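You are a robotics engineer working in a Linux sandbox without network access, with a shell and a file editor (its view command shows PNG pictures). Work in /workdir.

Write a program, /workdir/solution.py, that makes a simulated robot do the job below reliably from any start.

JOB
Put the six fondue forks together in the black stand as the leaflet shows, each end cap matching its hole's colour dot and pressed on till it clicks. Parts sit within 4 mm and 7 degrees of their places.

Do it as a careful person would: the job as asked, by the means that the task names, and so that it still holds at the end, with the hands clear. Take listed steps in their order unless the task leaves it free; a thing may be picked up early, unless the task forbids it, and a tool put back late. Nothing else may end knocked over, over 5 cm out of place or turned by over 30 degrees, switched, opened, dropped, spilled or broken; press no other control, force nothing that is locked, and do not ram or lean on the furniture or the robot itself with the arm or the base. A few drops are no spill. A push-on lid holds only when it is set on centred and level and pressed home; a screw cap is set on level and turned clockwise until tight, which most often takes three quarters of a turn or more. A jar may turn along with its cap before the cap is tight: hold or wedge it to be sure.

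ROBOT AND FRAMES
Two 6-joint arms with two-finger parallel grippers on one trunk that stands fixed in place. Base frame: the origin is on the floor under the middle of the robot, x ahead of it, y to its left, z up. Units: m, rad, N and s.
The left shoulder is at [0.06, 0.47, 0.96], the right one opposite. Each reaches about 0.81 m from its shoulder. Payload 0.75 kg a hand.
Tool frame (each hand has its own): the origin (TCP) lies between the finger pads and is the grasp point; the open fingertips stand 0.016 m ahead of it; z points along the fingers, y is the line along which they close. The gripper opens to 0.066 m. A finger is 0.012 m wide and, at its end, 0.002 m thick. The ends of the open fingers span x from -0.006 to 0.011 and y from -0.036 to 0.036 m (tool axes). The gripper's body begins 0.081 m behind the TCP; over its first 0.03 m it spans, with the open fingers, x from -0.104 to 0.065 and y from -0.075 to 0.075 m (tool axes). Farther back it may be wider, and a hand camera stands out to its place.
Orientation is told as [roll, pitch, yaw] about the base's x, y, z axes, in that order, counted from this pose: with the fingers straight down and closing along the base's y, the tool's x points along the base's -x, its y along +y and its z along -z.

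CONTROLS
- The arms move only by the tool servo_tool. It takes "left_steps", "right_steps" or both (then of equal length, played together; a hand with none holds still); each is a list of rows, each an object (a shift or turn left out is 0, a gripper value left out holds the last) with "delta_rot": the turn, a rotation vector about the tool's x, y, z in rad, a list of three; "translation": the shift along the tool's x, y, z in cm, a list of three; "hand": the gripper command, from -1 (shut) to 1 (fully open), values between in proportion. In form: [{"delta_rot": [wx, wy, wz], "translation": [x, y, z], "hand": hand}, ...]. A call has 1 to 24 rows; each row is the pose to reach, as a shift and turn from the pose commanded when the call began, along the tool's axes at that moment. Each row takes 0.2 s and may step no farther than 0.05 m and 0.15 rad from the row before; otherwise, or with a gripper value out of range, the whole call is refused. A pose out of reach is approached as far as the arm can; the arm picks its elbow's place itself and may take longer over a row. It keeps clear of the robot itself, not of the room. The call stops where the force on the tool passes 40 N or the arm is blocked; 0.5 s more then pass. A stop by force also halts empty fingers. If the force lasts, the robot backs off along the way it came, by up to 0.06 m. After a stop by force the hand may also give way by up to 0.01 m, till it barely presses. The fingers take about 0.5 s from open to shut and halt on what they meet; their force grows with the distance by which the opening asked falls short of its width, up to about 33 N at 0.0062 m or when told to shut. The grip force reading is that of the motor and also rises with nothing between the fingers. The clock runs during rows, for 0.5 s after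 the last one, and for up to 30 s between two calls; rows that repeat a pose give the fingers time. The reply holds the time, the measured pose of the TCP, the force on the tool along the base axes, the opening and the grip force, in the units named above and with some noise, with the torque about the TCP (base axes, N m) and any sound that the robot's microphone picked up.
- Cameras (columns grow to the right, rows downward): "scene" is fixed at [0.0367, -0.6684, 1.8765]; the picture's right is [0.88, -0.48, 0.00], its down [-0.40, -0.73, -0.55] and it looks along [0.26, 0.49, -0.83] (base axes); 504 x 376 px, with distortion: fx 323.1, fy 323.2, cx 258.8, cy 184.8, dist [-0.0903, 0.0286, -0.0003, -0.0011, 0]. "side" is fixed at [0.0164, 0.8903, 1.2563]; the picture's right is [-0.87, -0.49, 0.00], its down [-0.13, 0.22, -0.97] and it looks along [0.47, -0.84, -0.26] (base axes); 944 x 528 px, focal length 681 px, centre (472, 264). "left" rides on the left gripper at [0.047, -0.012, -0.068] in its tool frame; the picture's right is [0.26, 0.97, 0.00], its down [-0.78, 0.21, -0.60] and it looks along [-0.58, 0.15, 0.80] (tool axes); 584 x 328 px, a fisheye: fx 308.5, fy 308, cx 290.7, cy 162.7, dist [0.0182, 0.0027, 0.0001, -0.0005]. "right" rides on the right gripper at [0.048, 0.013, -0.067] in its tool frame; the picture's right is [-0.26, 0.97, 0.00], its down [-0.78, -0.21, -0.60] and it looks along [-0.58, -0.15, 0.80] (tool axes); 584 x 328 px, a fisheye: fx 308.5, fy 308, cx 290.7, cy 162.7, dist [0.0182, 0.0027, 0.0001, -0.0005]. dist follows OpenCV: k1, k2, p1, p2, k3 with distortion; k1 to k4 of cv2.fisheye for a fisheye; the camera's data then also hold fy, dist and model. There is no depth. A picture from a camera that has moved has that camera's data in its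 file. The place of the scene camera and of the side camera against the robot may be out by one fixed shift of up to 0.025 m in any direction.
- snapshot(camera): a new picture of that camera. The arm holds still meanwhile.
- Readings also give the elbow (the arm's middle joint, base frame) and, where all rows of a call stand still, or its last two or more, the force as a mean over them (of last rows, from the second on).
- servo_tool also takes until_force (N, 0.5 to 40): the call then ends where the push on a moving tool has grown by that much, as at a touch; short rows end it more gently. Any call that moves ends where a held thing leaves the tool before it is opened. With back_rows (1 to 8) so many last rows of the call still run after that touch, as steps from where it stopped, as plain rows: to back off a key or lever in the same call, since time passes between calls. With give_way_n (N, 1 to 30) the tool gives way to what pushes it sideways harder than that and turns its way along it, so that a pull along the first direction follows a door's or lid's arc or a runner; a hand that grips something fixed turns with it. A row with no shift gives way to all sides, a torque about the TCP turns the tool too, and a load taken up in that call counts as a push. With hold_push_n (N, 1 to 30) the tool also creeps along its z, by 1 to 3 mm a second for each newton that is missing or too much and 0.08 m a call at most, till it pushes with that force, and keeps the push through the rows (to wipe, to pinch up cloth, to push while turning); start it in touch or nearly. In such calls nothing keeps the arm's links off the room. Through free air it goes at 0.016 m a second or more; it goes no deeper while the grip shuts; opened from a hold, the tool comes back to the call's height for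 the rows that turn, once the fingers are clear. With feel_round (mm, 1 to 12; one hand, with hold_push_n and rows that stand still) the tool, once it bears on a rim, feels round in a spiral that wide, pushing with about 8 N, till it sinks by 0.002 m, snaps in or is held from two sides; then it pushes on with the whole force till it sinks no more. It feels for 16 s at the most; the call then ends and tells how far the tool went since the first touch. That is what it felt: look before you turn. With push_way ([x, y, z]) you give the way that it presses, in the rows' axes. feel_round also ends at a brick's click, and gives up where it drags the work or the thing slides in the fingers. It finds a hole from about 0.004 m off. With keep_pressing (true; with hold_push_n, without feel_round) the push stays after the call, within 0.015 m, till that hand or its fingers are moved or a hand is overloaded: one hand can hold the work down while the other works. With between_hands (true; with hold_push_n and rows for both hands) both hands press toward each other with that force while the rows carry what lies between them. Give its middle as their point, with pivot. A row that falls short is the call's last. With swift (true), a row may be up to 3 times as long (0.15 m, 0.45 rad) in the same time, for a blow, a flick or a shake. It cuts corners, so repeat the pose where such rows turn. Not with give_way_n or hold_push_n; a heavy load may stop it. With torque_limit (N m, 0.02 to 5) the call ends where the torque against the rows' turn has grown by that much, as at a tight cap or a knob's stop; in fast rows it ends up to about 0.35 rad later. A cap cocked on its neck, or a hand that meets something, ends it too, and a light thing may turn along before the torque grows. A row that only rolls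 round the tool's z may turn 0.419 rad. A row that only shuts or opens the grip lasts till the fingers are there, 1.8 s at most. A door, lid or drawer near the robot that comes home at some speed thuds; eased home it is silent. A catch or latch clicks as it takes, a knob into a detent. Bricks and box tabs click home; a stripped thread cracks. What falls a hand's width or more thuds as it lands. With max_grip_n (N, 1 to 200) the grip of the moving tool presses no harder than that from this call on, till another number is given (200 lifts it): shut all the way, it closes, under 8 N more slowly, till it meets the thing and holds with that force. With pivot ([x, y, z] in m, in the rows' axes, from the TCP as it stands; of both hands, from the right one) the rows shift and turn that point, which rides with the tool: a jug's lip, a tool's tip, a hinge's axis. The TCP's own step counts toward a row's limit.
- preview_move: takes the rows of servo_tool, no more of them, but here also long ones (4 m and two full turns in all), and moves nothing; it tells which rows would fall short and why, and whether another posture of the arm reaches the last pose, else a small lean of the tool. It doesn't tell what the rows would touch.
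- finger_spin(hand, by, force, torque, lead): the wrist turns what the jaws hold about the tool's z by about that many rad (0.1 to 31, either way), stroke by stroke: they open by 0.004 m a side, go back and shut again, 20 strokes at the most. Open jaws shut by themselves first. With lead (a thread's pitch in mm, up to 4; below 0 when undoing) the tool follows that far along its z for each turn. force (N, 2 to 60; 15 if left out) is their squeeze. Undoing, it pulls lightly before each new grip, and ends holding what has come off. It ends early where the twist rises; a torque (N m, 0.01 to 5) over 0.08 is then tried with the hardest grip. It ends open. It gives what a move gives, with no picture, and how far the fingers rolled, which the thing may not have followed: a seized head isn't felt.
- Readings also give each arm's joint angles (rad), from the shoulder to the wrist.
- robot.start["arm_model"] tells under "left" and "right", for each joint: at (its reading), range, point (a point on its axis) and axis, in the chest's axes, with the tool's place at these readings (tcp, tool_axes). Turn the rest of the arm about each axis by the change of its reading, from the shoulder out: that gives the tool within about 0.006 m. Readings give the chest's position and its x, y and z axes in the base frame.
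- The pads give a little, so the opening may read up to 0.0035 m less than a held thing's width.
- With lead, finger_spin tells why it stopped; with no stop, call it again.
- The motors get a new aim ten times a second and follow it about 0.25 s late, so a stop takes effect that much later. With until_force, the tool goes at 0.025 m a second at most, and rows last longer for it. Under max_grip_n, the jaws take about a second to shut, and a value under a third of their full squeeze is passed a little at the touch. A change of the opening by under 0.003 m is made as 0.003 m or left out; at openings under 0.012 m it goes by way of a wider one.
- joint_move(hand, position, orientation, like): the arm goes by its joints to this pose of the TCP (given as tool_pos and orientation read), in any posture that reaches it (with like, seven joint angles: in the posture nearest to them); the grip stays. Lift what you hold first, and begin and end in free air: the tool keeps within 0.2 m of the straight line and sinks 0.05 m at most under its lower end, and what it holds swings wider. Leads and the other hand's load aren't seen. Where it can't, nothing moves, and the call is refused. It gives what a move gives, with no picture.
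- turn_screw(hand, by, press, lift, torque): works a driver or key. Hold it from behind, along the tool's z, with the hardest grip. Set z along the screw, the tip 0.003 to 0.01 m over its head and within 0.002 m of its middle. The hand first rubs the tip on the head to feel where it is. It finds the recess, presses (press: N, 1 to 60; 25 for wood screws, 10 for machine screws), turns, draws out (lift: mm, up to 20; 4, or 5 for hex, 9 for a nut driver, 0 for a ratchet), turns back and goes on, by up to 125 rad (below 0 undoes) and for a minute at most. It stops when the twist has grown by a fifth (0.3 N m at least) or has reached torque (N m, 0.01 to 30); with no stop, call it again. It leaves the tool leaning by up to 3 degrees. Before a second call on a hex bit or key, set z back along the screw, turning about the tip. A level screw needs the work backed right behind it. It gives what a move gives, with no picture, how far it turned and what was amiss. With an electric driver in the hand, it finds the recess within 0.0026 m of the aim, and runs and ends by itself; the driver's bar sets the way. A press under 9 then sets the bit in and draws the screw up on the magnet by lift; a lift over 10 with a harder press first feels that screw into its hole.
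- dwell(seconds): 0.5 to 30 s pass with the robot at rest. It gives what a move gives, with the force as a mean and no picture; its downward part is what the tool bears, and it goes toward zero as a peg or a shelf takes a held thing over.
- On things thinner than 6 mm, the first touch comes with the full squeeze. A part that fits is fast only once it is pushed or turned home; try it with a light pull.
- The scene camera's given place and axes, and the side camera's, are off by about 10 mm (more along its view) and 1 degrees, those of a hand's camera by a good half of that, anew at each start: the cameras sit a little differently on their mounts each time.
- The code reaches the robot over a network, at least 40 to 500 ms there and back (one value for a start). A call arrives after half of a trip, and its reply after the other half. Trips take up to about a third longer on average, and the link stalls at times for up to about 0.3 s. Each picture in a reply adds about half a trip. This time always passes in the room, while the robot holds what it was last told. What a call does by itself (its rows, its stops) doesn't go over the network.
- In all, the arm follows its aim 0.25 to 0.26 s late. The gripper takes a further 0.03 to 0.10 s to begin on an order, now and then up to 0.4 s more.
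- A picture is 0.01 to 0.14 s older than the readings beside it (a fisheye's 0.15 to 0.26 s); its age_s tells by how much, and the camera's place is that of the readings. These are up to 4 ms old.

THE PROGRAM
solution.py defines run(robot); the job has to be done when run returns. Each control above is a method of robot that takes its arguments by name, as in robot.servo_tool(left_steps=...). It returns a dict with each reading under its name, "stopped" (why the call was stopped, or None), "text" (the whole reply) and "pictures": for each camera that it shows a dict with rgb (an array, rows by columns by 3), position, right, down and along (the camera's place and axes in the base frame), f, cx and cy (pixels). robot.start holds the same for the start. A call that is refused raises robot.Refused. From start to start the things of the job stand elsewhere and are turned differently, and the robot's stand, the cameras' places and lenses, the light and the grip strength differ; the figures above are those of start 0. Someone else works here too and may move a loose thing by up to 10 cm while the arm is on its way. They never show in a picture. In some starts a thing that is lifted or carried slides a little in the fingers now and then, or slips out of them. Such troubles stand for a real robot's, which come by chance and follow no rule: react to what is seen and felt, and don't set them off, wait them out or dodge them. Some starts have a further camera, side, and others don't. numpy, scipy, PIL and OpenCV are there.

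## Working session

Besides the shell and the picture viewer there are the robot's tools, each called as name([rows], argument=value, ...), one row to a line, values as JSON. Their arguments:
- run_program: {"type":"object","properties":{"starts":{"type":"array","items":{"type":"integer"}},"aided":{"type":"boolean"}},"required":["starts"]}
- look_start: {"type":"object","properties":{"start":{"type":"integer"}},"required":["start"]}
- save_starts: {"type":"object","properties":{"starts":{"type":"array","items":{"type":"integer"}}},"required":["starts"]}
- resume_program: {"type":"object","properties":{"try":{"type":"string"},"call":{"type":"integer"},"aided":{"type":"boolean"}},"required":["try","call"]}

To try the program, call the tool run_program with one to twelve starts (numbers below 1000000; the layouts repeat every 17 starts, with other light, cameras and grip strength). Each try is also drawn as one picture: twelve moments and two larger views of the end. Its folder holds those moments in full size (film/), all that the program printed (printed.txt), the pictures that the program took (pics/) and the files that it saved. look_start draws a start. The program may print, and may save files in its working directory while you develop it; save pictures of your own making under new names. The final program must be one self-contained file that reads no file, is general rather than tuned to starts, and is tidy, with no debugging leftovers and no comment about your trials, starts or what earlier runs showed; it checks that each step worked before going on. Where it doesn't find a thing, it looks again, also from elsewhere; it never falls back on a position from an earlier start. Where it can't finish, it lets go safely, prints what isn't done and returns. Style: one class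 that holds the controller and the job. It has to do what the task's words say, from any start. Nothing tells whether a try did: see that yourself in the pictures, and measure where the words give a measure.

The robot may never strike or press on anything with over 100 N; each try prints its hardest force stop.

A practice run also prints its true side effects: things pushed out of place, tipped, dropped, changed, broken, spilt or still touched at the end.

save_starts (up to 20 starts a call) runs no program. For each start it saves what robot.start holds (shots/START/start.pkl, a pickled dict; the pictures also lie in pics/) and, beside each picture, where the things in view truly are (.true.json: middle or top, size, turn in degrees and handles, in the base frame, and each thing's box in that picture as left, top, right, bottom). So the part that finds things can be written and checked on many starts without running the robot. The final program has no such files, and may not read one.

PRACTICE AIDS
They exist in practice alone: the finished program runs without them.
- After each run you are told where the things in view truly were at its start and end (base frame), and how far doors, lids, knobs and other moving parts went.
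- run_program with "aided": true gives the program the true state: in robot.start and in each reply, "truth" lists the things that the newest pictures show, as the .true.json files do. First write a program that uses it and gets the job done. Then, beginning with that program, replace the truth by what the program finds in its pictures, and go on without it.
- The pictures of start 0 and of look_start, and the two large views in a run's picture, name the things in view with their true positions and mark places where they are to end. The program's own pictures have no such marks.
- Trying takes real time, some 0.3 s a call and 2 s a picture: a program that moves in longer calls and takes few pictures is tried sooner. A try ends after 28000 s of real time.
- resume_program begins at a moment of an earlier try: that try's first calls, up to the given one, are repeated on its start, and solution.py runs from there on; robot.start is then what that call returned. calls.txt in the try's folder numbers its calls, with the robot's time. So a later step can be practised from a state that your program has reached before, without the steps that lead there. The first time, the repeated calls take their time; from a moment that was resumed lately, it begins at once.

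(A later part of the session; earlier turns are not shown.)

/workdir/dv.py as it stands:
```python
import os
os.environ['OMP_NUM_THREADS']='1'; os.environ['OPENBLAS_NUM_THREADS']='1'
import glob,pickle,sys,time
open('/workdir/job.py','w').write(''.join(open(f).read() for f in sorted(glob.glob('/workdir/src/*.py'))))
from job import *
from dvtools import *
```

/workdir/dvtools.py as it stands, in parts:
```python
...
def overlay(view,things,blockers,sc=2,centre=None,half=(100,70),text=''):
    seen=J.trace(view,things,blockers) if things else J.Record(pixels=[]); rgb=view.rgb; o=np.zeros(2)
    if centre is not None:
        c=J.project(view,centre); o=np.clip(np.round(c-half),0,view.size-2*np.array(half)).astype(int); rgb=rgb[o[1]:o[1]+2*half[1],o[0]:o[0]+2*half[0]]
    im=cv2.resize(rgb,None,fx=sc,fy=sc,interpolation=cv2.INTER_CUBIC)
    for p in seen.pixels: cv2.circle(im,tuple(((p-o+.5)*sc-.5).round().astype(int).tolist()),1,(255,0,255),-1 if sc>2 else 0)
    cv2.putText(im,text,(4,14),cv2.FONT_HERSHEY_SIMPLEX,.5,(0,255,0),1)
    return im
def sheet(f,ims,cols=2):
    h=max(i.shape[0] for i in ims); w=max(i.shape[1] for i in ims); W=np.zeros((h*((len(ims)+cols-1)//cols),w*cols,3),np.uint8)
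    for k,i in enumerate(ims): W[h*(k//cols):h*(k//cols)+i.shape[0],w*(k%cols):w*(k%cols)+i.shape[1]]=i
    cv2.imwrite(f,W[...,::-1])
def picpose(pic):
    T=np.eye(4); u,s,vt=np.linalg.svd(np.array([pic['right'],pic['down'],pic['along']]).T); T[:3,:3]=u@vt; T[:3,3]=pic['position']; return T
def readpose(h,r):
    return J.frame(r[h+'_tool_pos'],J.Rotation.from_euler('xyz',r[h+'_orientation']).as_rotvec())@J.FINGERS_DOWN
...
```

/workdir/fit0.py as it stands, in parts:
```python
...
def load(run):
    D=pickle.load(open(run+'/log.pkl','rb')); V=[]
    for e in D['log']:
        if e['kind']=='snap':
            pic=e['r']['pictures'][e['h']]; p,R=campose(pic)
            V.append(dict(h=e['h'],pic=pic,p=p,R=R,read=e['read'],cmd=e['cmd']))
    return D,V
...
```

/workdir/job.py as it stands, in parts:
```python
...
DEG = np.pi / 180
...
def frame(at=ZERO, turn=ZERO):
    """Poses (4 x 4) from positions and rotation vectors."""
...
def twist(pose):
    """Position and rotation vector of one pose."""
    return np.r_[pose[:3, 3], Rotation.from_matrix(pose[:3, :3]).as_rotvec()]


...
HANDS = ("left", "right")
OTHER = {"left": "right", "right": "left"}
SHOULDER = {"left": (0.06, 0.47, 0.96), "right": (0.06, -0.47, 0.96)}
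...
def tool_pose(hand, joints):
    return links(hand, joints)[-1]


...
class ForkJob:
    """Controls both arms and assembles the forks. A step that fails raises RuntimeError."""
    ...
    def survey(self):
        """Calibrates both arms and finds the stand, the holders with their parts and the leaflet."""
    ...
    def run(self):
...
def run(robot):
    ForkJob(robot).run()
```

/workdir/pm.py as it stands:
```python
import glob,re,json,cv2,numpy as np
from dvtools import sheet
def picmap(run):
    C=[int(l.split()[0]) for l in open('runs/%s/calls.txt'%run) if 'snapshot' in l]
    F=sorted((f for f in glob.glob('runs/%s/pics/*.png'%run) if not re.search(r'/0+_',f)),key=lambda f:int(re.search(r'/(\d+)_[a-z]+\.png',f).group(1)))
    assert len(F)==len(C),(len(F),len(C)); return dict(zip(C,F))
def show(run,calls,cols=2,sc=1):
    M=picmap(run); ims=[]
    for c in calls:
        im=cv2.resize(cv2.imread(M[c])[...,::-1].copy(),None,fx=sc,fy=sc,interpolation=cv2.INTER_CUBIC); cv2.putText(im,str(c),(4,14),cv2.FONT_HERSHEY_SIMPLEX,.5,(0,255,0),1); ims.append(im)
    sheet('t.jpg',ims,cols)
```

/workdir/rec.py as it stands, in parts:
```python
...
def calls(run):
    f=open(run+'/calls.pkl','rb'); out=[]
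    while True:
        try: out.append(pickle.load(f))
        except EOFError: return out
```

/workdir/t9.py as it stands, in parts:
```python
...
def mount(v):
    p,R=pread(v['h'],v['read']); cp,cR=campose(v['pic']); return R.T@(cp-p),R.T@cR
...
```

View /workdir/t.jpg

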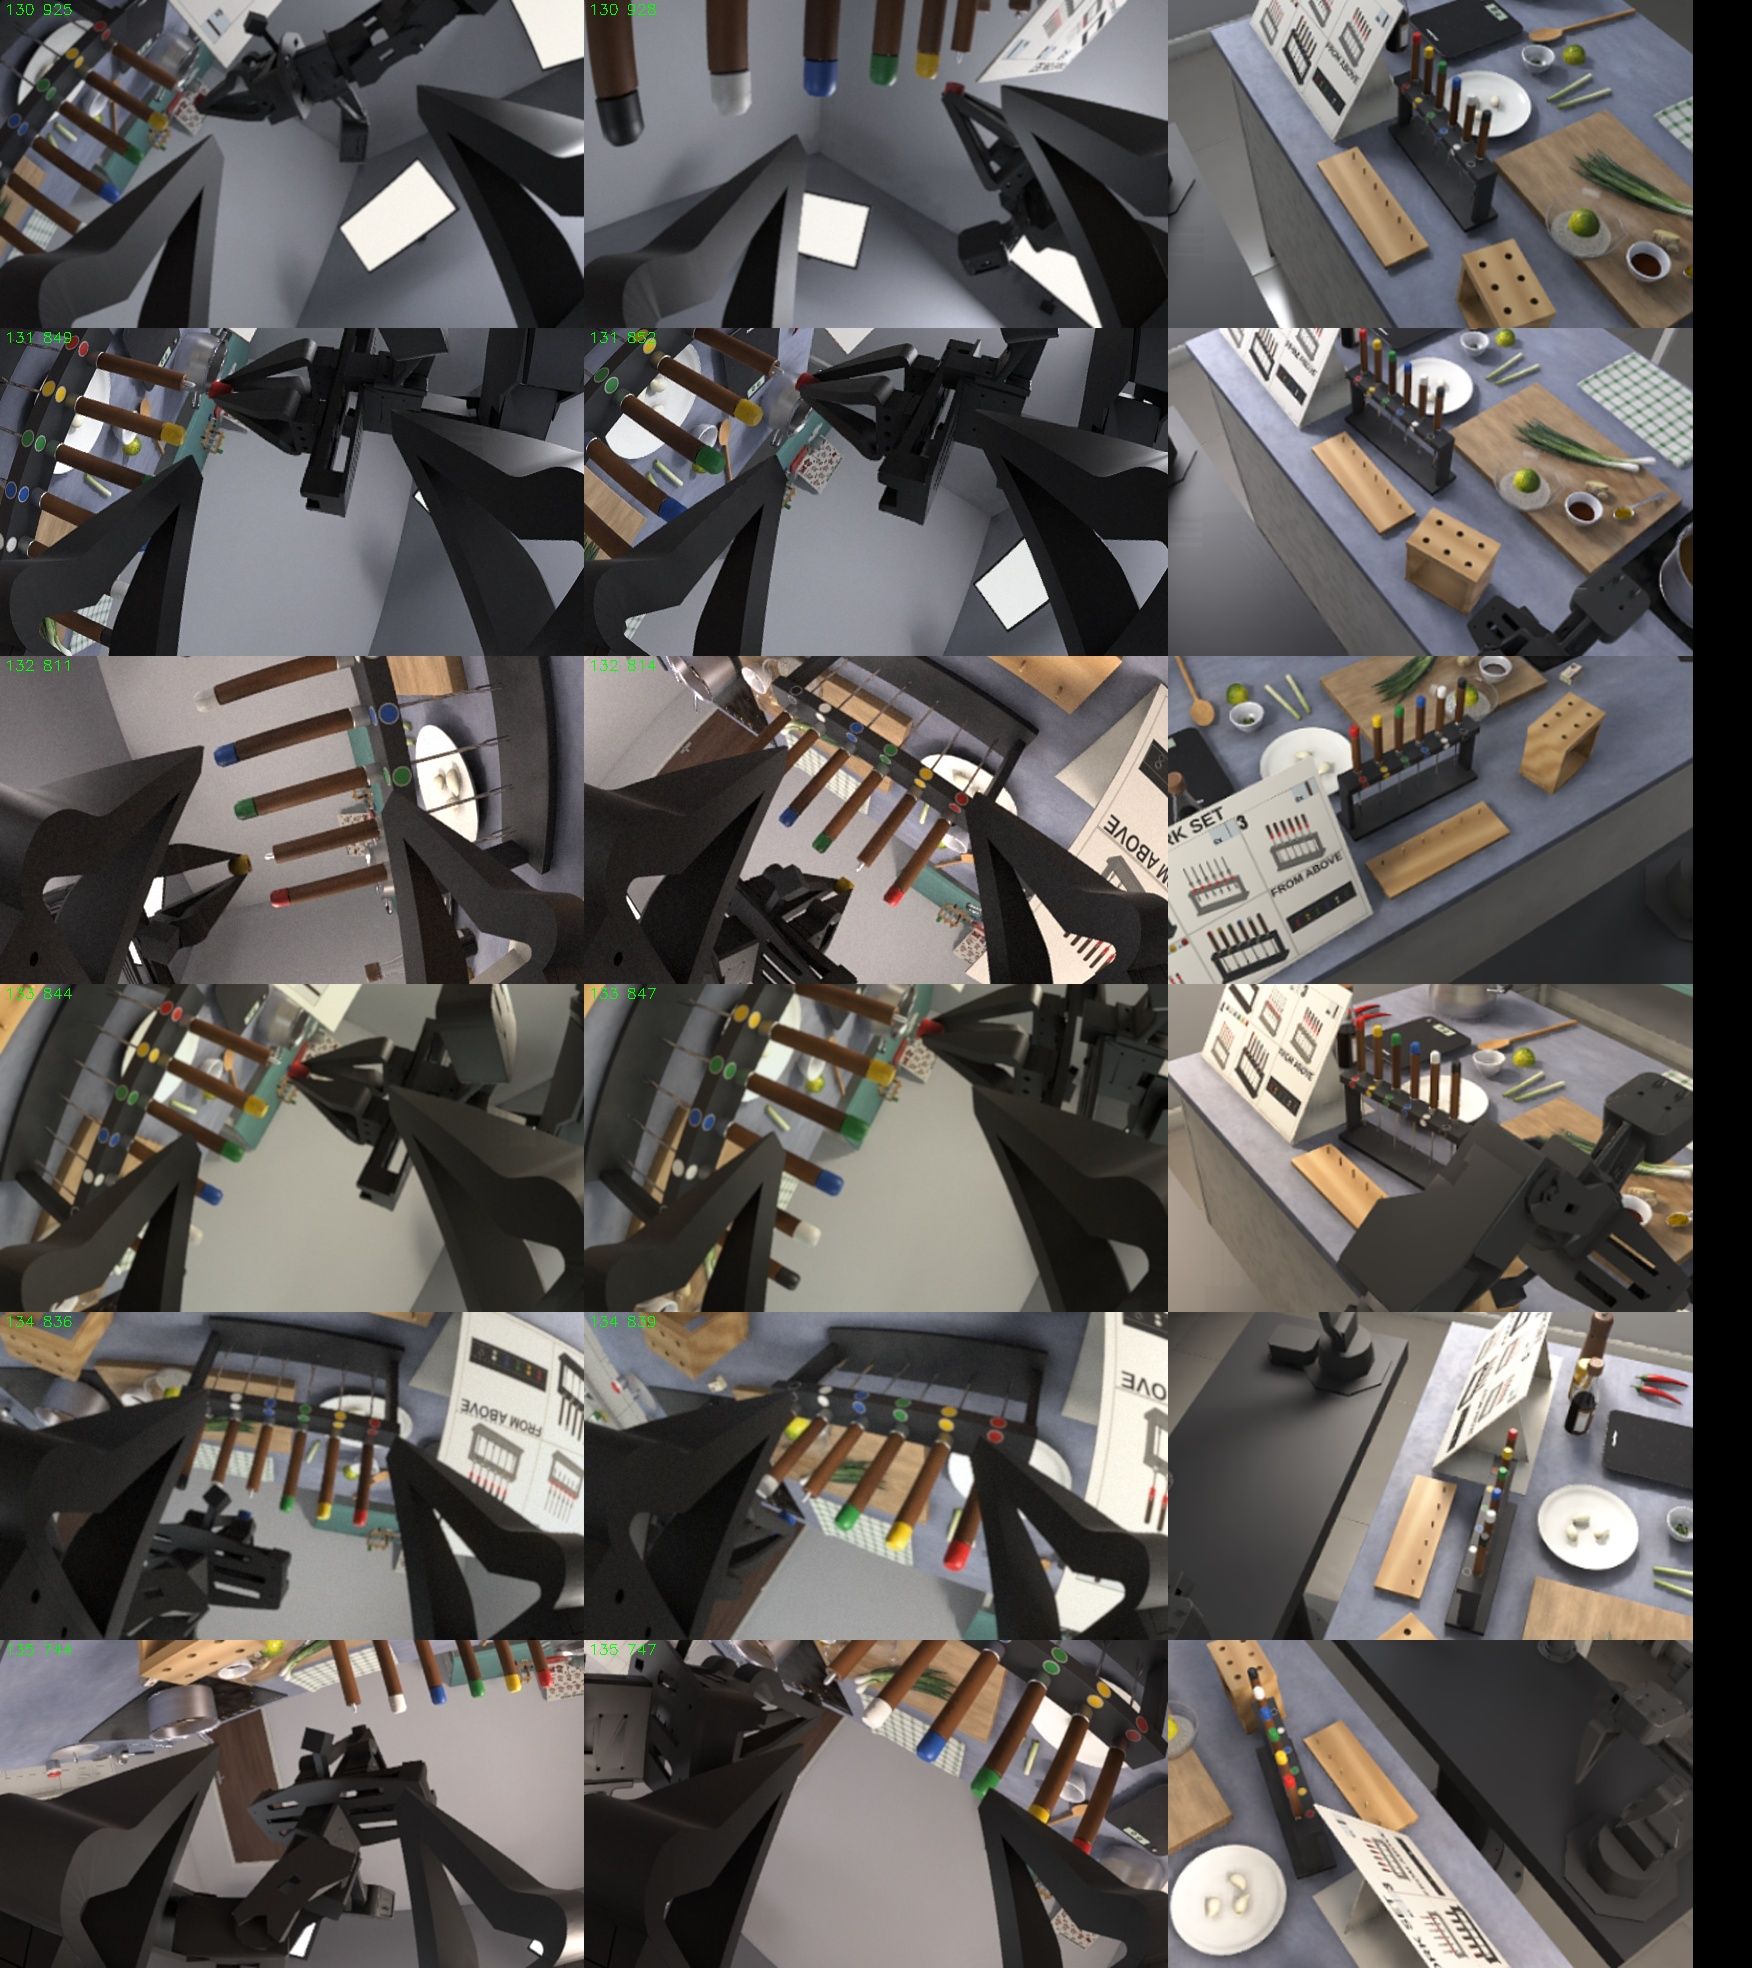

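run_program(starts=[136,137,138,139,140])

```text
start 136: the program ran to its end; ended at 1590 s after 792 calls; force stops 0; side effects: none; picture: runs/041_start136/film.png
truly, at the start (base frame, m): fork stand middle [0.505, -0.01, 0.97], turned -90.0 degrees; fork stem middle [0.406, -0.243, 1.023], turned -66.0 degrees; fork handle middle [0.386, 0.118, 0.953], turned -87.0 degrees; fork stem middle [0.445, -0.226, 1.023], turned -66.0 degrees; fork handle middle [0.388, 0.076, 0.953], turned -87.0 degrees; fork stem middle [0.423, -0.279, 1.023], turned -66.0 degrees; fork handle middle [0.39, 0.034, 0.953], turned -87.0 degrees; fork stem middle [0.461, -0.262, 1.023], turned -66.0 degrees; fork handle middle [0.392, -0.008, 0.953], turned -87.0 degrees; fork stem middle [0.439, -0.316, 1.023], turned -66.0 degrees; fork handle middle [0.394, -0.05, 0.953], turned -87.0 degrees; fork stem middle [0.477, -0.299, 1.023], turned -66.0 degrees; fork handle middle [0.396, -0.092, 0.953], turned -87.0 degrees; end cap middle [0.346, -0.011, 0.92], turned -87.0 degrees; end cap middle [0.351, -0.095, 0.92], turned -87.0 degrees; end cap middle [0.319, 0.186, 0.908], turned -13.0 degrees
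truly, at the end (base frame, m): fork stand middle [0.505, -0.01, 0.97], turned -90.0 degrees; fork stem middle [0.505, 0.095, 1.033], turned 1.0 degrees; fork handle middle [0.505, 0.095, 1.093], turned -70.0 degrees; fork stem middle [0.505, -0.073, 1.033], turned -34.0 degrees; fork handle middle [0.505, 0.053, 1.093], turned -64.0 degrees; fork stem middle [0.505, 0.053, 1.033], turned -15.0 degrees; fork handle middle [0.506, 0.011, 1.093], turned -68.0 degrees; fork stem middle [0.505, -0.115, 1.033], turned -87.0 degrees; fork handle middle [0.505, -0.114, 1.093], turned -64.0 degrees; fork stem middle [0.505, 0.011, 1.033], turned -13.0 degrees; fork handle middle [0.506, -0.074, 1.093], turned -84.0 degrees; fork stem middle [0.505, -0.031, 1.033], turned -71.0 degrees; fork handle middle [0.506, -0.031, 1.093], turned -72.0 degrees; end cap middle [0.505, 0.095, 1.143], turned -124.0 degrees; end cap middle [0.505, 0.053, 1.143], turned -63.0 degrees; end cap middle [0.505, 0.011, 1.143], turned -115.0 degrees
All six forks are together and every cap has clicked.

start 137: the program ran to its end; ended at 2085 s after 846 calls; force stops 0; side effects: none; picture: runs/041_start137/film.png
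truly, at the start (base frame, m): fork stand middle [0.485, 0.093, 0.97], turned -97.0 degrees; fork stem middle [0.449, -0.153, 1.023], turned -114.0 degrees; fork handle middle [0.366, 0.203, 0.953], turned -91.0 degrees; fork stem middle [0.487, -0.169, 1.023], turned -114.0 degrees; fork handle middle [0.365, 0.161, 0.953], turned -91.0 degrees; fork stem middle [0.433, -0.189, 1.023], turned -114.0 degrees; fork handle middle [0.364, 0.119, 0.953], turned -91.0 degrees; fork stem middle [0.471, -0.206, 1.023], turned -114.0 degrees; fork handle middle [0.363, 0.077, 0.953], turned -91.0 degrees; fork stem middle [0.417, -0.226, 1.023], turned -114.0 degrees; fork handle middle [0.362, 0.035, 0.953], turned -91.0 degrees; fork stem middle [0.455, -0.243, 1.023], turned -114.0 degrees; fork handle middle [0.361, -0.007, 0.953], turned -91.0 degrees; end cap middle [0.317, 0.078, 0.92], turned -91.0 degrees; end cap middle [0.315, -0.006, 0.92], turned -91.0 degrees; end cap middle [0.319, 0.254, 0.908], turned 29.0 degrees
truly, at the end (base frame, m): fork stand middle [0.485, 0.093, 0.97], turned -97.0 degrees; fork stem middle [0.488, 0.113, 1.033], turned -88.0 degrees; fork handle middle [0.483, 0.072, 1.093], turned -41.0 degrees; fork stem middle [0.483, 0.072, 1.033], turned -71.0 degrees; fork handle middle [0.478, 0.029, 1.093], turned -80.0 degrees; fork stem middle [0.492, 0.155, 1.033], turned -52.0 degrees; fork handle middle [0.488, 0.114, 1.093], turned 5.0 degrees; fork stem middle [0.497, 0.198, 1.033], turned -69.0 degrees; fork handle middle [0.492, 0.155, 1.093], turned -18.0 degrees; fork stem middle [0.473, -0.011, 1.033], turned -70.0 degrees; fork handle middle [0.498, 0.197, 1.093], turned -29.0 degrees; fork stem middle [0.478, 0.03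, 1.033], turned -93.0 degrees; fork handle middle [0.474, -0.011, 1.093], turned -52.0 degrees; end cap middle [0.497, 0.198, 1.143], turned -150.0 degrees; end cap middle [0.492, 0.155, 1.143], turned -93.0 degrees; end cap middle [0.488, 0.113, 1.143], turned 52.0 degrees
All six forks are together and every cap has clicked.

start 138: the program ran to its end; ended at 2110 s after 945 calls; force stops 0; side effects: none; picture: runs/041_start138/film.png
truly, at the start (base frame, m): fork stand middle [0.555, 0.14, 0.97], turned -90.0 degrees; fork stem middle [0.444, -0.059, 1.023], turned -93.0 degrees; fork handle middle [0.425, 0.255, 0.953], turned -92.0 degrees; fork stem middle [0.486, -0.062, 1.023], turned -93.0 degrees; fork handle middle [0.424, 0.213, 0.953], turned -92.0 degrees; fork stem middle [0.442, -0.099, 1.023], turned -93.0 degrees; fork handle middle [0.423, 0.171, 0.953], turned -92.0 degrees; fork stem middle [0.484, -0.101, 1.023], turned -93.0 degrees; fork handle middle [0.422, 0.129, 0.953], turned -92.0 degrees; fork stem middle [0.44, -0.139, 1.023], turned -93.0 degrees; fork handle middle [0.42, 0.087, 0.953], turned -92.0 degrees; fork stem middle [0.482, -0.141, 1.023], turned -93.0 degrees; fork handle middle [0.419, 0.045, 0.953], turned -92.0 degrees; end cap middle [0.495, 0.132, 0.908], turned -119.0 degrees; end cap middle [0.373, 0.046, 0.92], turned -92.0 degrees; end cap middle [0.408, 0.31, 0.908], turned 180.0 degrees
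truly, at the end (base frame, m): fork stand middle [0.555, 0.14, 0.97], turned -90.0 degrees; fork stem middle [0.555, 0.077, 1.033], turned -19.0 degrees; fork handle middle [0.555, 0.035, 1.093], turned -40.0 degrees; fork stem middle [0.555, 0.161, 1.033], turned -82.0 degrees; fork handle middle [0.555, 0.077, 1.093], turned -31.0 degrees; fork stem middle [0.555, 0.119, 1.033], turned -82.0 degrees; fork handle middle [0.556, 0.12, 1.093], turned -36.0 degrees; fork stem middle [0.555, 0.245, 1.033], turned -35.0 degrees; fork handle middle [0.555, 0.16, 1.093], turned -13.0 degrees; fork stem middle [0.555, 0.203, 1.033], turned -61.0 degrees; fork handle middle [0.556, 0.202, 1.093], turned -13.0 degrees; fork stem middle [0.555, 0.035, 1.033], turned -34.0 degrees; fork handle middle [0.556, 0.244, 1.093], turned -36.0 degrees; end cap middle [0.555, 0.245, 1.143], turned 176.0 degrees; end cap middle [0.555, 0.203, 1.143], turned -115.0 degrees; end cap middle [0.555, 0.161, 1.143], turned 61.0 degrees
Trying again: a cap is not where it should be.
All six forks are together and every cap has clicked.

start 139: the program ran to its end; ended at 1813 s after 822 calls; force stops 0; side effects: none; picture: runs/041_start139/film.png
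truly, at the start (base frame, m): fork stand middle [0.505, 0.04, 0.97], turned -90.0 degrees; fork stem middle [0.377, -0.142, 1.023], turned -104.0 degrees; fork handle middle [0.373, 0.17, 0.953], turned -86.0 degrees; fork stem middle [0.417, -0.153, 1.023], turned -104.0 degrees; fork handle middle [0.376, 0.128, 0.953], turned -86.0 degrees; fork stem middle [0.367, -0.181, 1.023], turned -104.0 degrees; fork handle middle [0.378, 0.086, 0.953], turned -86.0 degrees; fork stem middle [0.408, -0.191, 1.023], turned -104.0 degrees; fork handle middle [0.381, 0.044, 0.953], turned -86.0 degrees; fork stem middle [0.357, -0.22, 1.023], turned -104.0 degrees; fork handle middle [0.383, 0.002, 0.953], turned -86.0 degrees; fork stem middle [0.398, -0.23, 1.023], turned -104.0 degrees; fork handle middle [0.386, -0.04, 0.953], turned -86.0 degrees; end cap middle [0.335, 0.041, 0.92], turned -86.0 degrees; end cap middle [0.331, -0.03, 0.92], turned 7.0 degrees; end cap middle [0.336, 0.253, 0.908], turned 66.0 degrees
truly, at the end (base frame, m): fork stand middle [0.505, 0.04, 0.97], turned -90.0 degrees; fork stem middle [0.505, -0.066, 1.033], turned -46.0 degrees; fork handle middle [0.506, 0.019, 1.093], turned -85.0 degrees; fork stem middle [0.506, 0.145, 1.033], turned -47.0 degrees; fork handle middle [0.505, 0.061, 1.093], turned -83.0 degrees; fork stem middle [0.505, 0.061, 1.033], turned -46.0 degrees; fork handle middle [0.505, 0.103, 1.093], turned -76.0 degrees; fork stem middle [0.505, 0.103, 1.033], turned -177.0 degrees; fork handle middle [0.506, 0.145, 1.093], turned -29.0 degrees; fork stem middle [0.505, -0.023, 1.033], turned -62.0 degrees; fork handle middle [0.505, -0.066, 1.093], turned -58.0 degrees; fork stem middle [0.505, 0.019, 1.033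], turned -86.0 degrees; fork handle middle [0.504, -0.023, 1.093], turned -66.0 degrees; end cap middle [0.506, 0.145, 1.143], turned -88.0 degrees; end cap middle [0.505, 0.103, 1.143], turned 1.0 degrees; end cap middle [0.505, 0.061, 1.143], turned -39.0 degrees
Trying again: a cap is not where it should be.
All six forks are together and every cap has clicked.

start 140: the program ran to its end; ended at 1816 s after 537 calls; force stops 0; side effects: none; picture: runs/041_start140/film.png
truly, at the start (base frame, m): fork stand middle [0.503, 0.176, 0.97], turned -89.0 degrees; fork stem middle [0.415, -0.03, 1.023], turned -88.0 degrees; fork handle middle [0.381, 0.284, 0.953], turned -90.0 degrees; fork stem middle [0.457, -0.028, 1.023], turned -88.0 degrees; fork handle middle [0.381, 0.242, 0.953], turned -90.0 degrees; fork stem middle [0.417, -0.07, 1.023], turned -88.0 degrees; fork handle middle [0.38, 0.2, 0.953], turned -90.0 degrees; fork stem middle [0.459, -0.068, 1.023], turned -88.0 degrees; fork handle middle [0.38, 0.158, 0.953], turned -90.0 degrees; fork stem middle [0.418, -0.11, 1.023], turned -88.0 degrees; fork handle middle [0.38, 0.116, 0.953], turned -90.0 degrees; fork stem middle [0.46, -0.108, 1.023], turned -88.0 degrees; fork handle middle [0.38, 0.074, 0.953], turned -90.0 degrees; end cap middle [0.346, 0.156, 0.92], turned -74.0 degrees; end cap middle [0.333, 0.062, 0.92], turned -52.0 degrees; end cap middle [0.33, 0.381, 0.908], turned 114.0 degrees
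truly, at the end (base frame, m): fork stand middle [0.503, 0.176, 0.97], turned -89.0 degrees; fork stem middle [0.445, 0.017, 1.023], turned -121.0 degrees; fork handle middle [0.381, 0.284, 0.953], turned -90.0 degrees; fork stem middle [0.485, 0.005, 1.023], turned -115.0 degrees; fork handle middle [0.381, 0.242, 0.953], turned -90.0 degrees; fork stem middle [0.433, -0.022, 1.023], turned -123.0 degrees; fork handle middle [0.38, 0.2, 0.953], turned -90.0 degrees; fork stem middle [0.474, -0.034, 1.023], turned -89.0 degrees; fork handle middle [0.38, 0.158, 0.953], turned -90.0 degrees; fork stem middle [0.422, -0.06, 1.023], turned -97.0 degrees; fork handle middle [0.38, 0.116, 0.953], turned -90.0 degrees; fork stem middle [0.462, -0.072, 1.023], turned -89.0 degrees; fork handle middle [0.38, 0.074, 0.953], turned -90.0 degrees; end cap middle [0.346, 0.156, 0.92], turned -74.0 degrees; end cap middle [0.333, 0.062, 0.92], turned -52.0 degrees; end cap middle [0.33, 0.381, 0.908], turned 114.0 degrees
Trying again: the stems and handles were not found.
Trying again: the colours were not seen.
Trying again: the colours were not seen.
Trying again: a stem is not where it should be.
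Trying again: a stem was not found.
Trying again: a stem was not found.
Trying again: a stem is not where it should be.
Trying again: a stem was not found.
Trying again: a stem was not found.
Trying again: a stem is not where it should be.
Trying again: a stem was not found.
Trying again: a stem was not found.
Not finished: a stem is not where it should be.
Fork 1 lacks its stem, handle, cap.
Fork 2 lacks its stem, handle, cap.
Fork 3 lacks its stem, handle, cap.
Fork 4 lacks its stem, handle, cap.
Fork 5 lacks its stem, handle, cap.
Fork 6 lacks its stem, handle, cap.
```

```bash
cd /workdir && python3 - <<'E'
from pm import *
M=picmap('041_start140')
L=[l.split() for l in open('runs/041_start140/calls.txt')]
s=''
for l in L:
    n=int(l[0])
    if n<420:
        if l[3]=='snapshot': s+=' [%d%s@%d] '%(n,M[n].split('_')[-1][0].upper(),float(l[1]))
        else: s+={'joint_move':'j','servo_tool':'s','dwell':''}[l[3]]
print(s)
show('041_start140',sorted(M)[:21],3,1)
E
```

```text
js [4L@5] js [8R@11] s [11L@17] s [14L@24] ss [18L@36] s [21L@43] ss [25R@52] s [28R@61] sss [33R@77] sss [38R@94] ss [42L@105] s [45L@110] ss [49R@120] s [52R@124] ss [56L@141] s [59L@146] ss [63R@154] s [66R@159] ss [70L@172] s [73L@176] ss [77R@187] s [80R@191] s [83L@204]  [85R@206] s [88L@211] sss [93R@226] sss [98L@239] s [101L@244] ss [105R@253] s [108R@257] sss [113L@277] sss [118R@293] s [121L@302]  [123R@305] s [126L@310] s [129L@316] sss [134L@337] s [137L@343] sss [142R@358] s [145R@365] s [148R@371] s [151R@378] ss [155L@386] s [158L@391] ss [162R@399] s [165R@404] s [168L@419]  [170R@421] s [173L@426] s [176L@432] s [179L@441] s [182L@447] s [185L@452] sss [190R@469] s [193R@478] ss [197R@488] s [200R@492] ss [204L@502] s [207L@507] ss [211R@515] s [214R@520] ssj [219R@536] sj [223R@544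] sj [227R@550] ssss [233R@571] ss [237R@581] ss [241R@595] sss [246R@614] ss [250R@630] s [253R@642] ss [257L@658] ss [261R@676] ss [265L@692] s [268L@708] s [271L@720] ss [275R@739] ssj [280R@762] ss [284R@783] s [287R@797] ss [291R@811] ss [295R@827] sss [300R@845] ss [304L@861] ss [308R@879] ss [312L@896] ss [316R@914] sss [321L@933] sss [326R@957] ss [330R@978] ss [334R@999] sss [339L@1024] s [342L@1040] ssss [348R@1068] sss [353R@1080] s [356R@1087] ss [360R@1102] s [363R@1110] ss [367R@1124] s [370R@1137] ss [374L@1150] ss [378R@1166] ssj [383R@1185] sss [388L@1200] s [391L@1212] sss [396R@1234] ss [400L@1254] ss [404R@1278] ss [408L@1299] ss [412R@1319] s [415R@1329] s [418R@1341] s
```

View /workdir/t.jpg

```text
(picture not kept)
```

View /workdir/runs/041_start140/film.png

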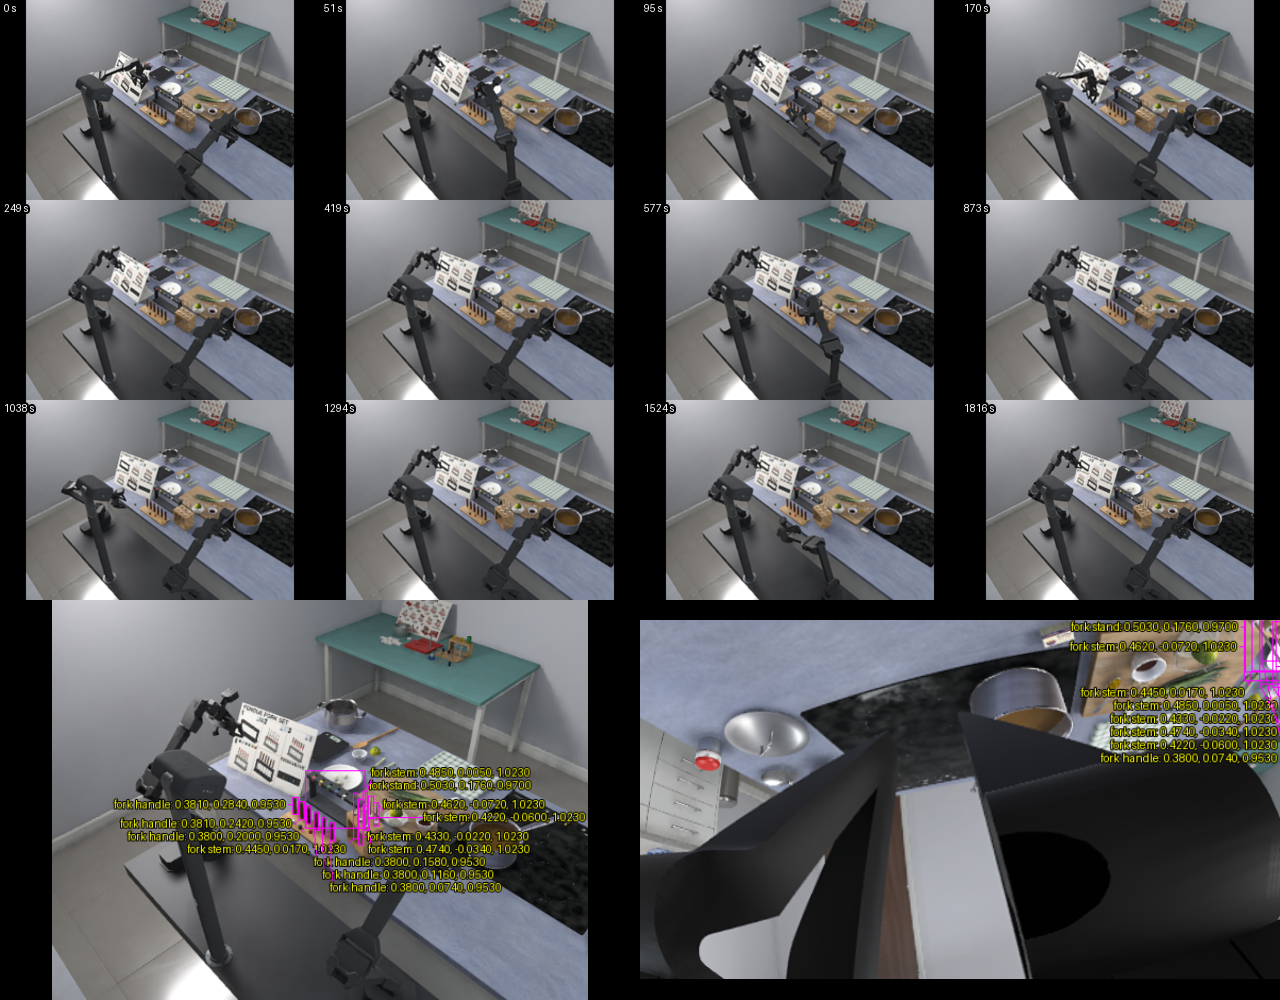

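```bash
cd /workdir && cat runs/041_start140/pics/000_left.json; echo; cat > replay.py <<'E'
from dv import *
from pm import picmap
import json
cv2.setNumThreads(1)
def pic(f):
    d=json.load(open(f[:-4]+'.json')); d['rgb']=cv2.imread(f)[...,::-1].copy(); return d
S0=pickle.load(open(sorted(glob.glob('shots/*/start.pkl'))[0],'rb'))
class Replay(ForkJob):
    """Feeds recorded pictures to the survey."""
    def __init__(s,run,seed=0):
        super().__init__(Record(Refused=KeyError,start=dict(S0))); s.rng=np.random.default_rng(seed)
        s.M=picmap(run); s.C=sorted(s.M); s.nominal={h:a.mount.copy() for h,a in s.arms.items()}
        f='shots/%s/start.pkl'%run.split('start')[1]
        if os.path.exists(f):
            st=pickle.load(open(f,'rb'))
            for h in HANDS: s.arms[h].mount=s.nominal[h]=inv(readpose(h,st))@picpose(st['pictures'][h])
        s.poses={h:frame((0.27,SHOULDER[h][1],1.27),145*DEG*Y) for h in HANDS}
        s.robot.dwell=lambda **k:s.reading
    def read_pose(s,hand): return s.poses[hand] if hasattr(s,'poses') else super().read_pose(hand)
    def take_reply(s,r): pass
    def park(s,hand): s.poses[hand]=frame((0.27,SHOULDER[hand][1],1.27),145*DEG*Y)
    def at(s,c):
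        hand=s.M[c].split('_')[-1][:-4]; p=pic(s.M[c]); s.poses[hand]=picpose(p)@inv(s.nominal[hand]); s.park(OTHER[hand])
        s.robot.snapshot=lambda camera:{'pictures':{hand:p}}
        v=ForkJob.snap(s,hand); v.call=c; return v
    def snap(s,hand):
        c=[c for c in s.C if hand in s.M[c]][0]; s.C.remove(c); return s.at(c)
    def look(s,hand,*a,**k): return s.snap(hand)
def resid(j,v):
    a=j.arms[v.hand]; t=twist(v.to_stand@inv(j.stand.pose)@tool_pose(v.hand,v.read+a.offset)@a.mount)
    return '%d:q%.2f %.0fmm %.1fd w%.1f'%(v.call,v.quality,norm(t[:3])*1000,norm(t[3:])/DEG,norm(v.weight@t))
E
cat > t47.py <<'E'
from replay import *
class R(Replay):
    def calibrate(s,views):
        super().calibrate(views); s.V=list(views)
        print('stand',twist(s.stand.pose)[[0,1,5]]*(1000,1000,1/DEG),s.arms['left'].offset/DEG,s.arms['right'].offset/DEG); print('    ',' | '.join(resid(s,v) for v in views))
    def find_holder(s,*a): raise StopIteration
for seed in range(int(sys.argv[2])):
    j=R(sys.argv[1],seed)
    try: j.survey()
    except StopIteration: pass
    print('mount',[twist(inv(j.nominal[h])@j.arms[h].mount)*([1000]*3+[1/DEG]*3) for h in HANDS])
    if seed==0: sheet('t.jpg',[overlay(v,[j.stand],j.things,1,text=str(v.call)) for v in j.V],3)
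E
ls shots | tr '\n' ' '
```

```text
{"position": [0.2645, 0.2665, 1.233], "right": [-0.2538, 0.9671, 0.0158], "down": [0.7869, 0.197, 0.5848], "along": [0.5624, 0.1608, -0.811], "f": 308.5, "cx": 290.7, "cy": 162.7, "fy": 308.0, "dist": [0.0182, 0.0027, 0.0001, -0.0005], "model": "fisheye", "age_s": 0.157}
0 1 10 11 12 13 14 15 16 2 3 4 5 6 7 8 9 
```

save_starts(starts=[123,124,125,126,127,128,129,130,131,132,133,134,135,136,137,138,139,140])

```text
shots/123: start.pkl, pics/000_scene.true.json, pics/000_right.true.json, pics/000_left.true.json, pics/000_side.true.json
shots/124: start.pkl, pics/000_scene.true.json, pics/000_right.true.json, pics/000_left.true.json, pics/000_side.true.json
shots/125: start.pkl, pics/000_scene.true.json, pics/000_right.true.json, pics/000_left.true.json, pics/000_side.true.json
shots/126: start.pkl, pics/000_scene.true.json, pics/000_right.true.json, pics/000_left.true.json, pics/000_side.true.json
shots/127: start.pkl, pics/000_scene.true.json, pics/000_right.true.json, pics/000_left.true.json, pics/000_side.true.json
shots/128: start.pkl, pics/000_scene.true.json, pics/000_right.true.json, pics/000_left.true.json, pics/000_side.true.json
shots/129: start.pkl, pics/000_scene.true.json, pics/000_right.true.json, pics/000_left.true.json, pics/000_side.true.json
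shots/130: start.pkl, pics/000_scene.true.json, pics/000_right.true.json, pics/000_left.true.json, pics/000_side.true.json
shots/131: start.pkl, pics/000_scene.true.json, pics/000_right.true.json, pics/000_left.true.json, pics/000_side.true.json
shots/132: start.pkl, pics/000_scene.true.json, pics/000_right.true.json, pics/000_left.true.json, pics/000_side.true.json
shots/133: start.pkl, pics/000_scene.true.json, pics/000_right.true.json, pics/000_left.true.json, pics/000_side.true.json
shots/134: start.pkl, pics/000_scene.true.json, pics/000_right.true.json, pics/000_left.true.json, pics/000_side.true.json
shots/135: start.pkl, pics/000_scene.true.json, pics/000_right.true.json, pics/000_left.true.json, pics/000_side.true.json
shots/136: start.pkl, pics/000_scene.true.json, pics/000_right.true.json, pics/000_left.true.json, pics/000_side.true.json
shots/137: start.pkl, pics/000_scene.true.json, pics/000_right.true.json, pics/000_left.true.json, pics/000_side.true.json
shots/138: start.pkl, pics/000_scene.true.json, pics/000_right.true.json, pics/000_left.true.json, pics/000_side.true.json
shots/139: start.pkl, pics/000_scene.true.json, pics/000_right.true.json, pics/000_left.true.json, pics/000_side.true.json
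shots/140: start.pkl, pics/000_scene.true.json, pics/000_right.true.json, pics/000_left.true.json, pics/000_side.true.json
```

```bash
cd /workdir && time python3 t47.py 041_start140 3
```

```text
stand [501.56  44.85 -89.51] [-0.   -0.32 -0.38 -2.19 -0.3  -1.34] [ 0.  0.  0.  0. -0.  0.]
     11:q0.35 0mm 0.0d w0.1
stand [513.76 120.37 -78.63] [ -0.    -1.55   0.82   3.89   2.08 -10.38] [-0. -0.  0. -0.  0. -0.]
     11:q0.35 11mm 1.4d w5.2 | 14:q0.44 59mm 8.6d w24.3
stand [513.53 114.88 -86.32] [-0.   -1.31  0.09  0.48  2.53 -4.5 ] [-0. -0.  0.  0. -0.  0.]
     11:q0.35 45mm 2.5d w41.9 | 14:q0.44 18mm 1.7d w14.1 | 18:q0.47 36mm 6.5d w50.4
stand [543.88 152.68 -82.12] [ 4.82 -0.54 -0.6   0.45  2.78 -4.42] [-13.78  -1.81   2.14  13.68  -2.76 -16.61]
     11:q0.35 49mm 3.1d w44.2 | 14:q0.44 16mm 1.6d w15.4 | 18:q0.47 39mm 6.7d w48.1 | 25:q0.65 2mm 0.2d w1.2
stand [535.18 153.29 -80.44] [ 4.35 -2.8   1.32  0.55  2.16 -4.87] [-11.38  -1.31  -0.09  10.82  -0.12 -17.53]
     11:q0.35 35mm 1.3d w38.5 | 14:q0.44 27mm 3.1d w14.2 | 18:q0.47 29mm 6.0d w54.2 | 25:q0.65 16mm 3.2d w25.9 | 33:q0.32 20mm 3.0d w10.3
stand [534.82 144.35 -82.72] [ 3.6  -1.32  0.13  0.49  2.51 -4.52] [ -8.47 -11.87  10.54  10.74  -3.06 -14.32]
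     11:q0.35 45mm 2.5d w42.1 | 14:q0.44 18mm 1.7d w13.6 | 18:q0.47 36mm 6.6d w50.7 | 25:q0.65 58mm 3.1d w83.6 | 33:q0.32 52mm 7.7d w39.8 | 38:q0.52 21mm 8.6d w86.3
mount [array([ 1.07, -0.35,  7.79, -0.09,  0.67, -0.4 ]), array([ 6.66,  3.18,  3.31,  0.13,  0.53, -0.54])]
stand [501.41  43.54 -89.51] [-0.   -0.26 -0.38 -2.23 -0.39 -1.37] [-0. -0.  0. -0. -0.  0.]
     11:q0.35 0mm 0.0d w0.1
stand [513.59 118.74 -78.64] [ -0.    -1.44   0.71   3.81   2.03 -10.46] [-0.  0. -0. -0. -0. -0.]
     11:q0.35 11mm 1.4d w5.4 | 14:q0.44 62mm 8.9d w25.7
stand [515.24 126.65 -86.85] [-0.   -2.16  0.86  0.58  3.25 -4.6 ] [ 0.  0.  0.  0.  0. -0.]
     11:q0.35 55mm 3.5d w49.4 | 14:q0.44 11mm 1.6d w9.3 | 18:q0.49 56mm 9.3d w58.7
stand [538.15 156.03 -83.6 ] [ 3.72 -1.51  0.34  0.58  3.41 -4.62] [-11.26  -2.01   2.44  11.08  -3.   -13.28]
     11:q0.35 59mm 4.0d w51.7 | 14:q0.44 11mm 1.8d w10.1 | 18:q0.49 57mm 9.6d w58.0 | 25:q0.65 2mm 0.2d w1.3
stand [531.29 155.85 -82.26] [ 3.33 -3.54  1.93  0.63  2.94 -4.72] [ -8.92  -2.05   0.6    8.47  -0.17 -13.86]
     11:q0.35 46mm 2.3d w45.3 | 14:q0.44 16mm 2.1d w9.4 | 18:q0.49 51mm 8.6d w60.8 | 25:q0.65 17mm 2.8d w24.4 | 33:q0.33 47mm 3.4d w36.1
stand [537.74 160.16 -82.63] [ 4.05 -2.4   1.07  0.58  3.18 -4.6 ] [ -7.61  -7.65   4.4   10.9   -2.1  -15.41]
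     11:q0.35 54mm 3.3d w48.8 | 14:q0.44 11mm 1.6d w9.0 | 18:q0.49 55mm 9.2d w59.1 | 25:q0.65 59mm 5.1d w96.8 | 33:q0.33 27mm 3.6d w14.6 | 38:q0.52 28mm 7.8d w69.2
mount [array([ 1.22, -0.31,  7.78, -0.05,  0.58, -0.38]), array([ 6.66,  3.15,  3.32,  0.11,  0.53, -0.54])]
stand [502.03  45.61 -89.62] [ 0.   -0.36 -0.37 -2.14 -0.21 -1.3 ] [-0.  0.  0.  0.  0.  0.]
     11:q0.35 0mm 0.0d w0.1
stand [514.22 120.61 -78.84] [ -0.    -1.63   0.91   3.88   2.1  -10.28] [ 0.  0.  0. -0. -0.  0.]
     11:q0.35 11mm 1.4d w5.2 | 14:q0.44 59mm 8.5d w24.3
stand [515.67 126.83 -86.99] [-0.   -2.04  0.78  0.66  3.31 -4.62] [ 0. -0. -0. -0. -0.  0.]
     11:q0.35 55mm 3.5d w48.2 | 14:q0.44 10mm 1.6d w9.3 | 18:q0.49 55mm 9.1d w59.3
stand [538.05 156.15 -83.68] [ 3.69 -1.52  0.37  0.66  3.45 -4.63] [-11.16  -2.01   2.45  10.96  -3.01 -13.13]
     11:q0.35 58mm 4.0d w50.1 | 14:q0.44 11mm 1.9d w10.0 | 18:q0.49 56mm 9.3d w58.7 | 25:q0.65 2mm 0.2d w1.3
stand [532.65 157.57 -82.18] [ 3.51 -3.42  1.86  0.71  2.99 -4.73] [ -9.1   -1.78   0.08   8.78   0.01 -14.  ]
     11:q0.35 45mm 2.3d w43.9 | 14:q0.44 15mm 1.9d w9.1 | 18:q0.49 50mm 8.4d w61.3 | 25:q0.65 17mm 2.6d w24.0 | 33:q0.33 49mm 4.1d w33.6
stand [538.39 160.8  -82.7 ] [ 4.1  -2.29  0.99  0.66  3.24 -4.63] [ -7.63  -7.44   4.18  10.88  -2.08 -15.38]
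     11:q0.35 53mm 3.3d w47.5 | 14:q0.44 10mm 1.6d w9.0 | 18:q0.49 54mm 9.0d w59.8 | 25:q0.65 58mm 5.1d w96.3 | 33:q0.33 28mm 3.6d w15.3 | 38:q0.52 28mm 7.8d w69.1
mount [array([ 1.15, -0.36,  7.78, -0.1 ,  0.62, -0.39]), array([ 6.66,  3.15,  3.32,  0.11,  0.53, -0.54])]
real	0m16.100s
user	0m14.996s
sys	0m1.039s
```

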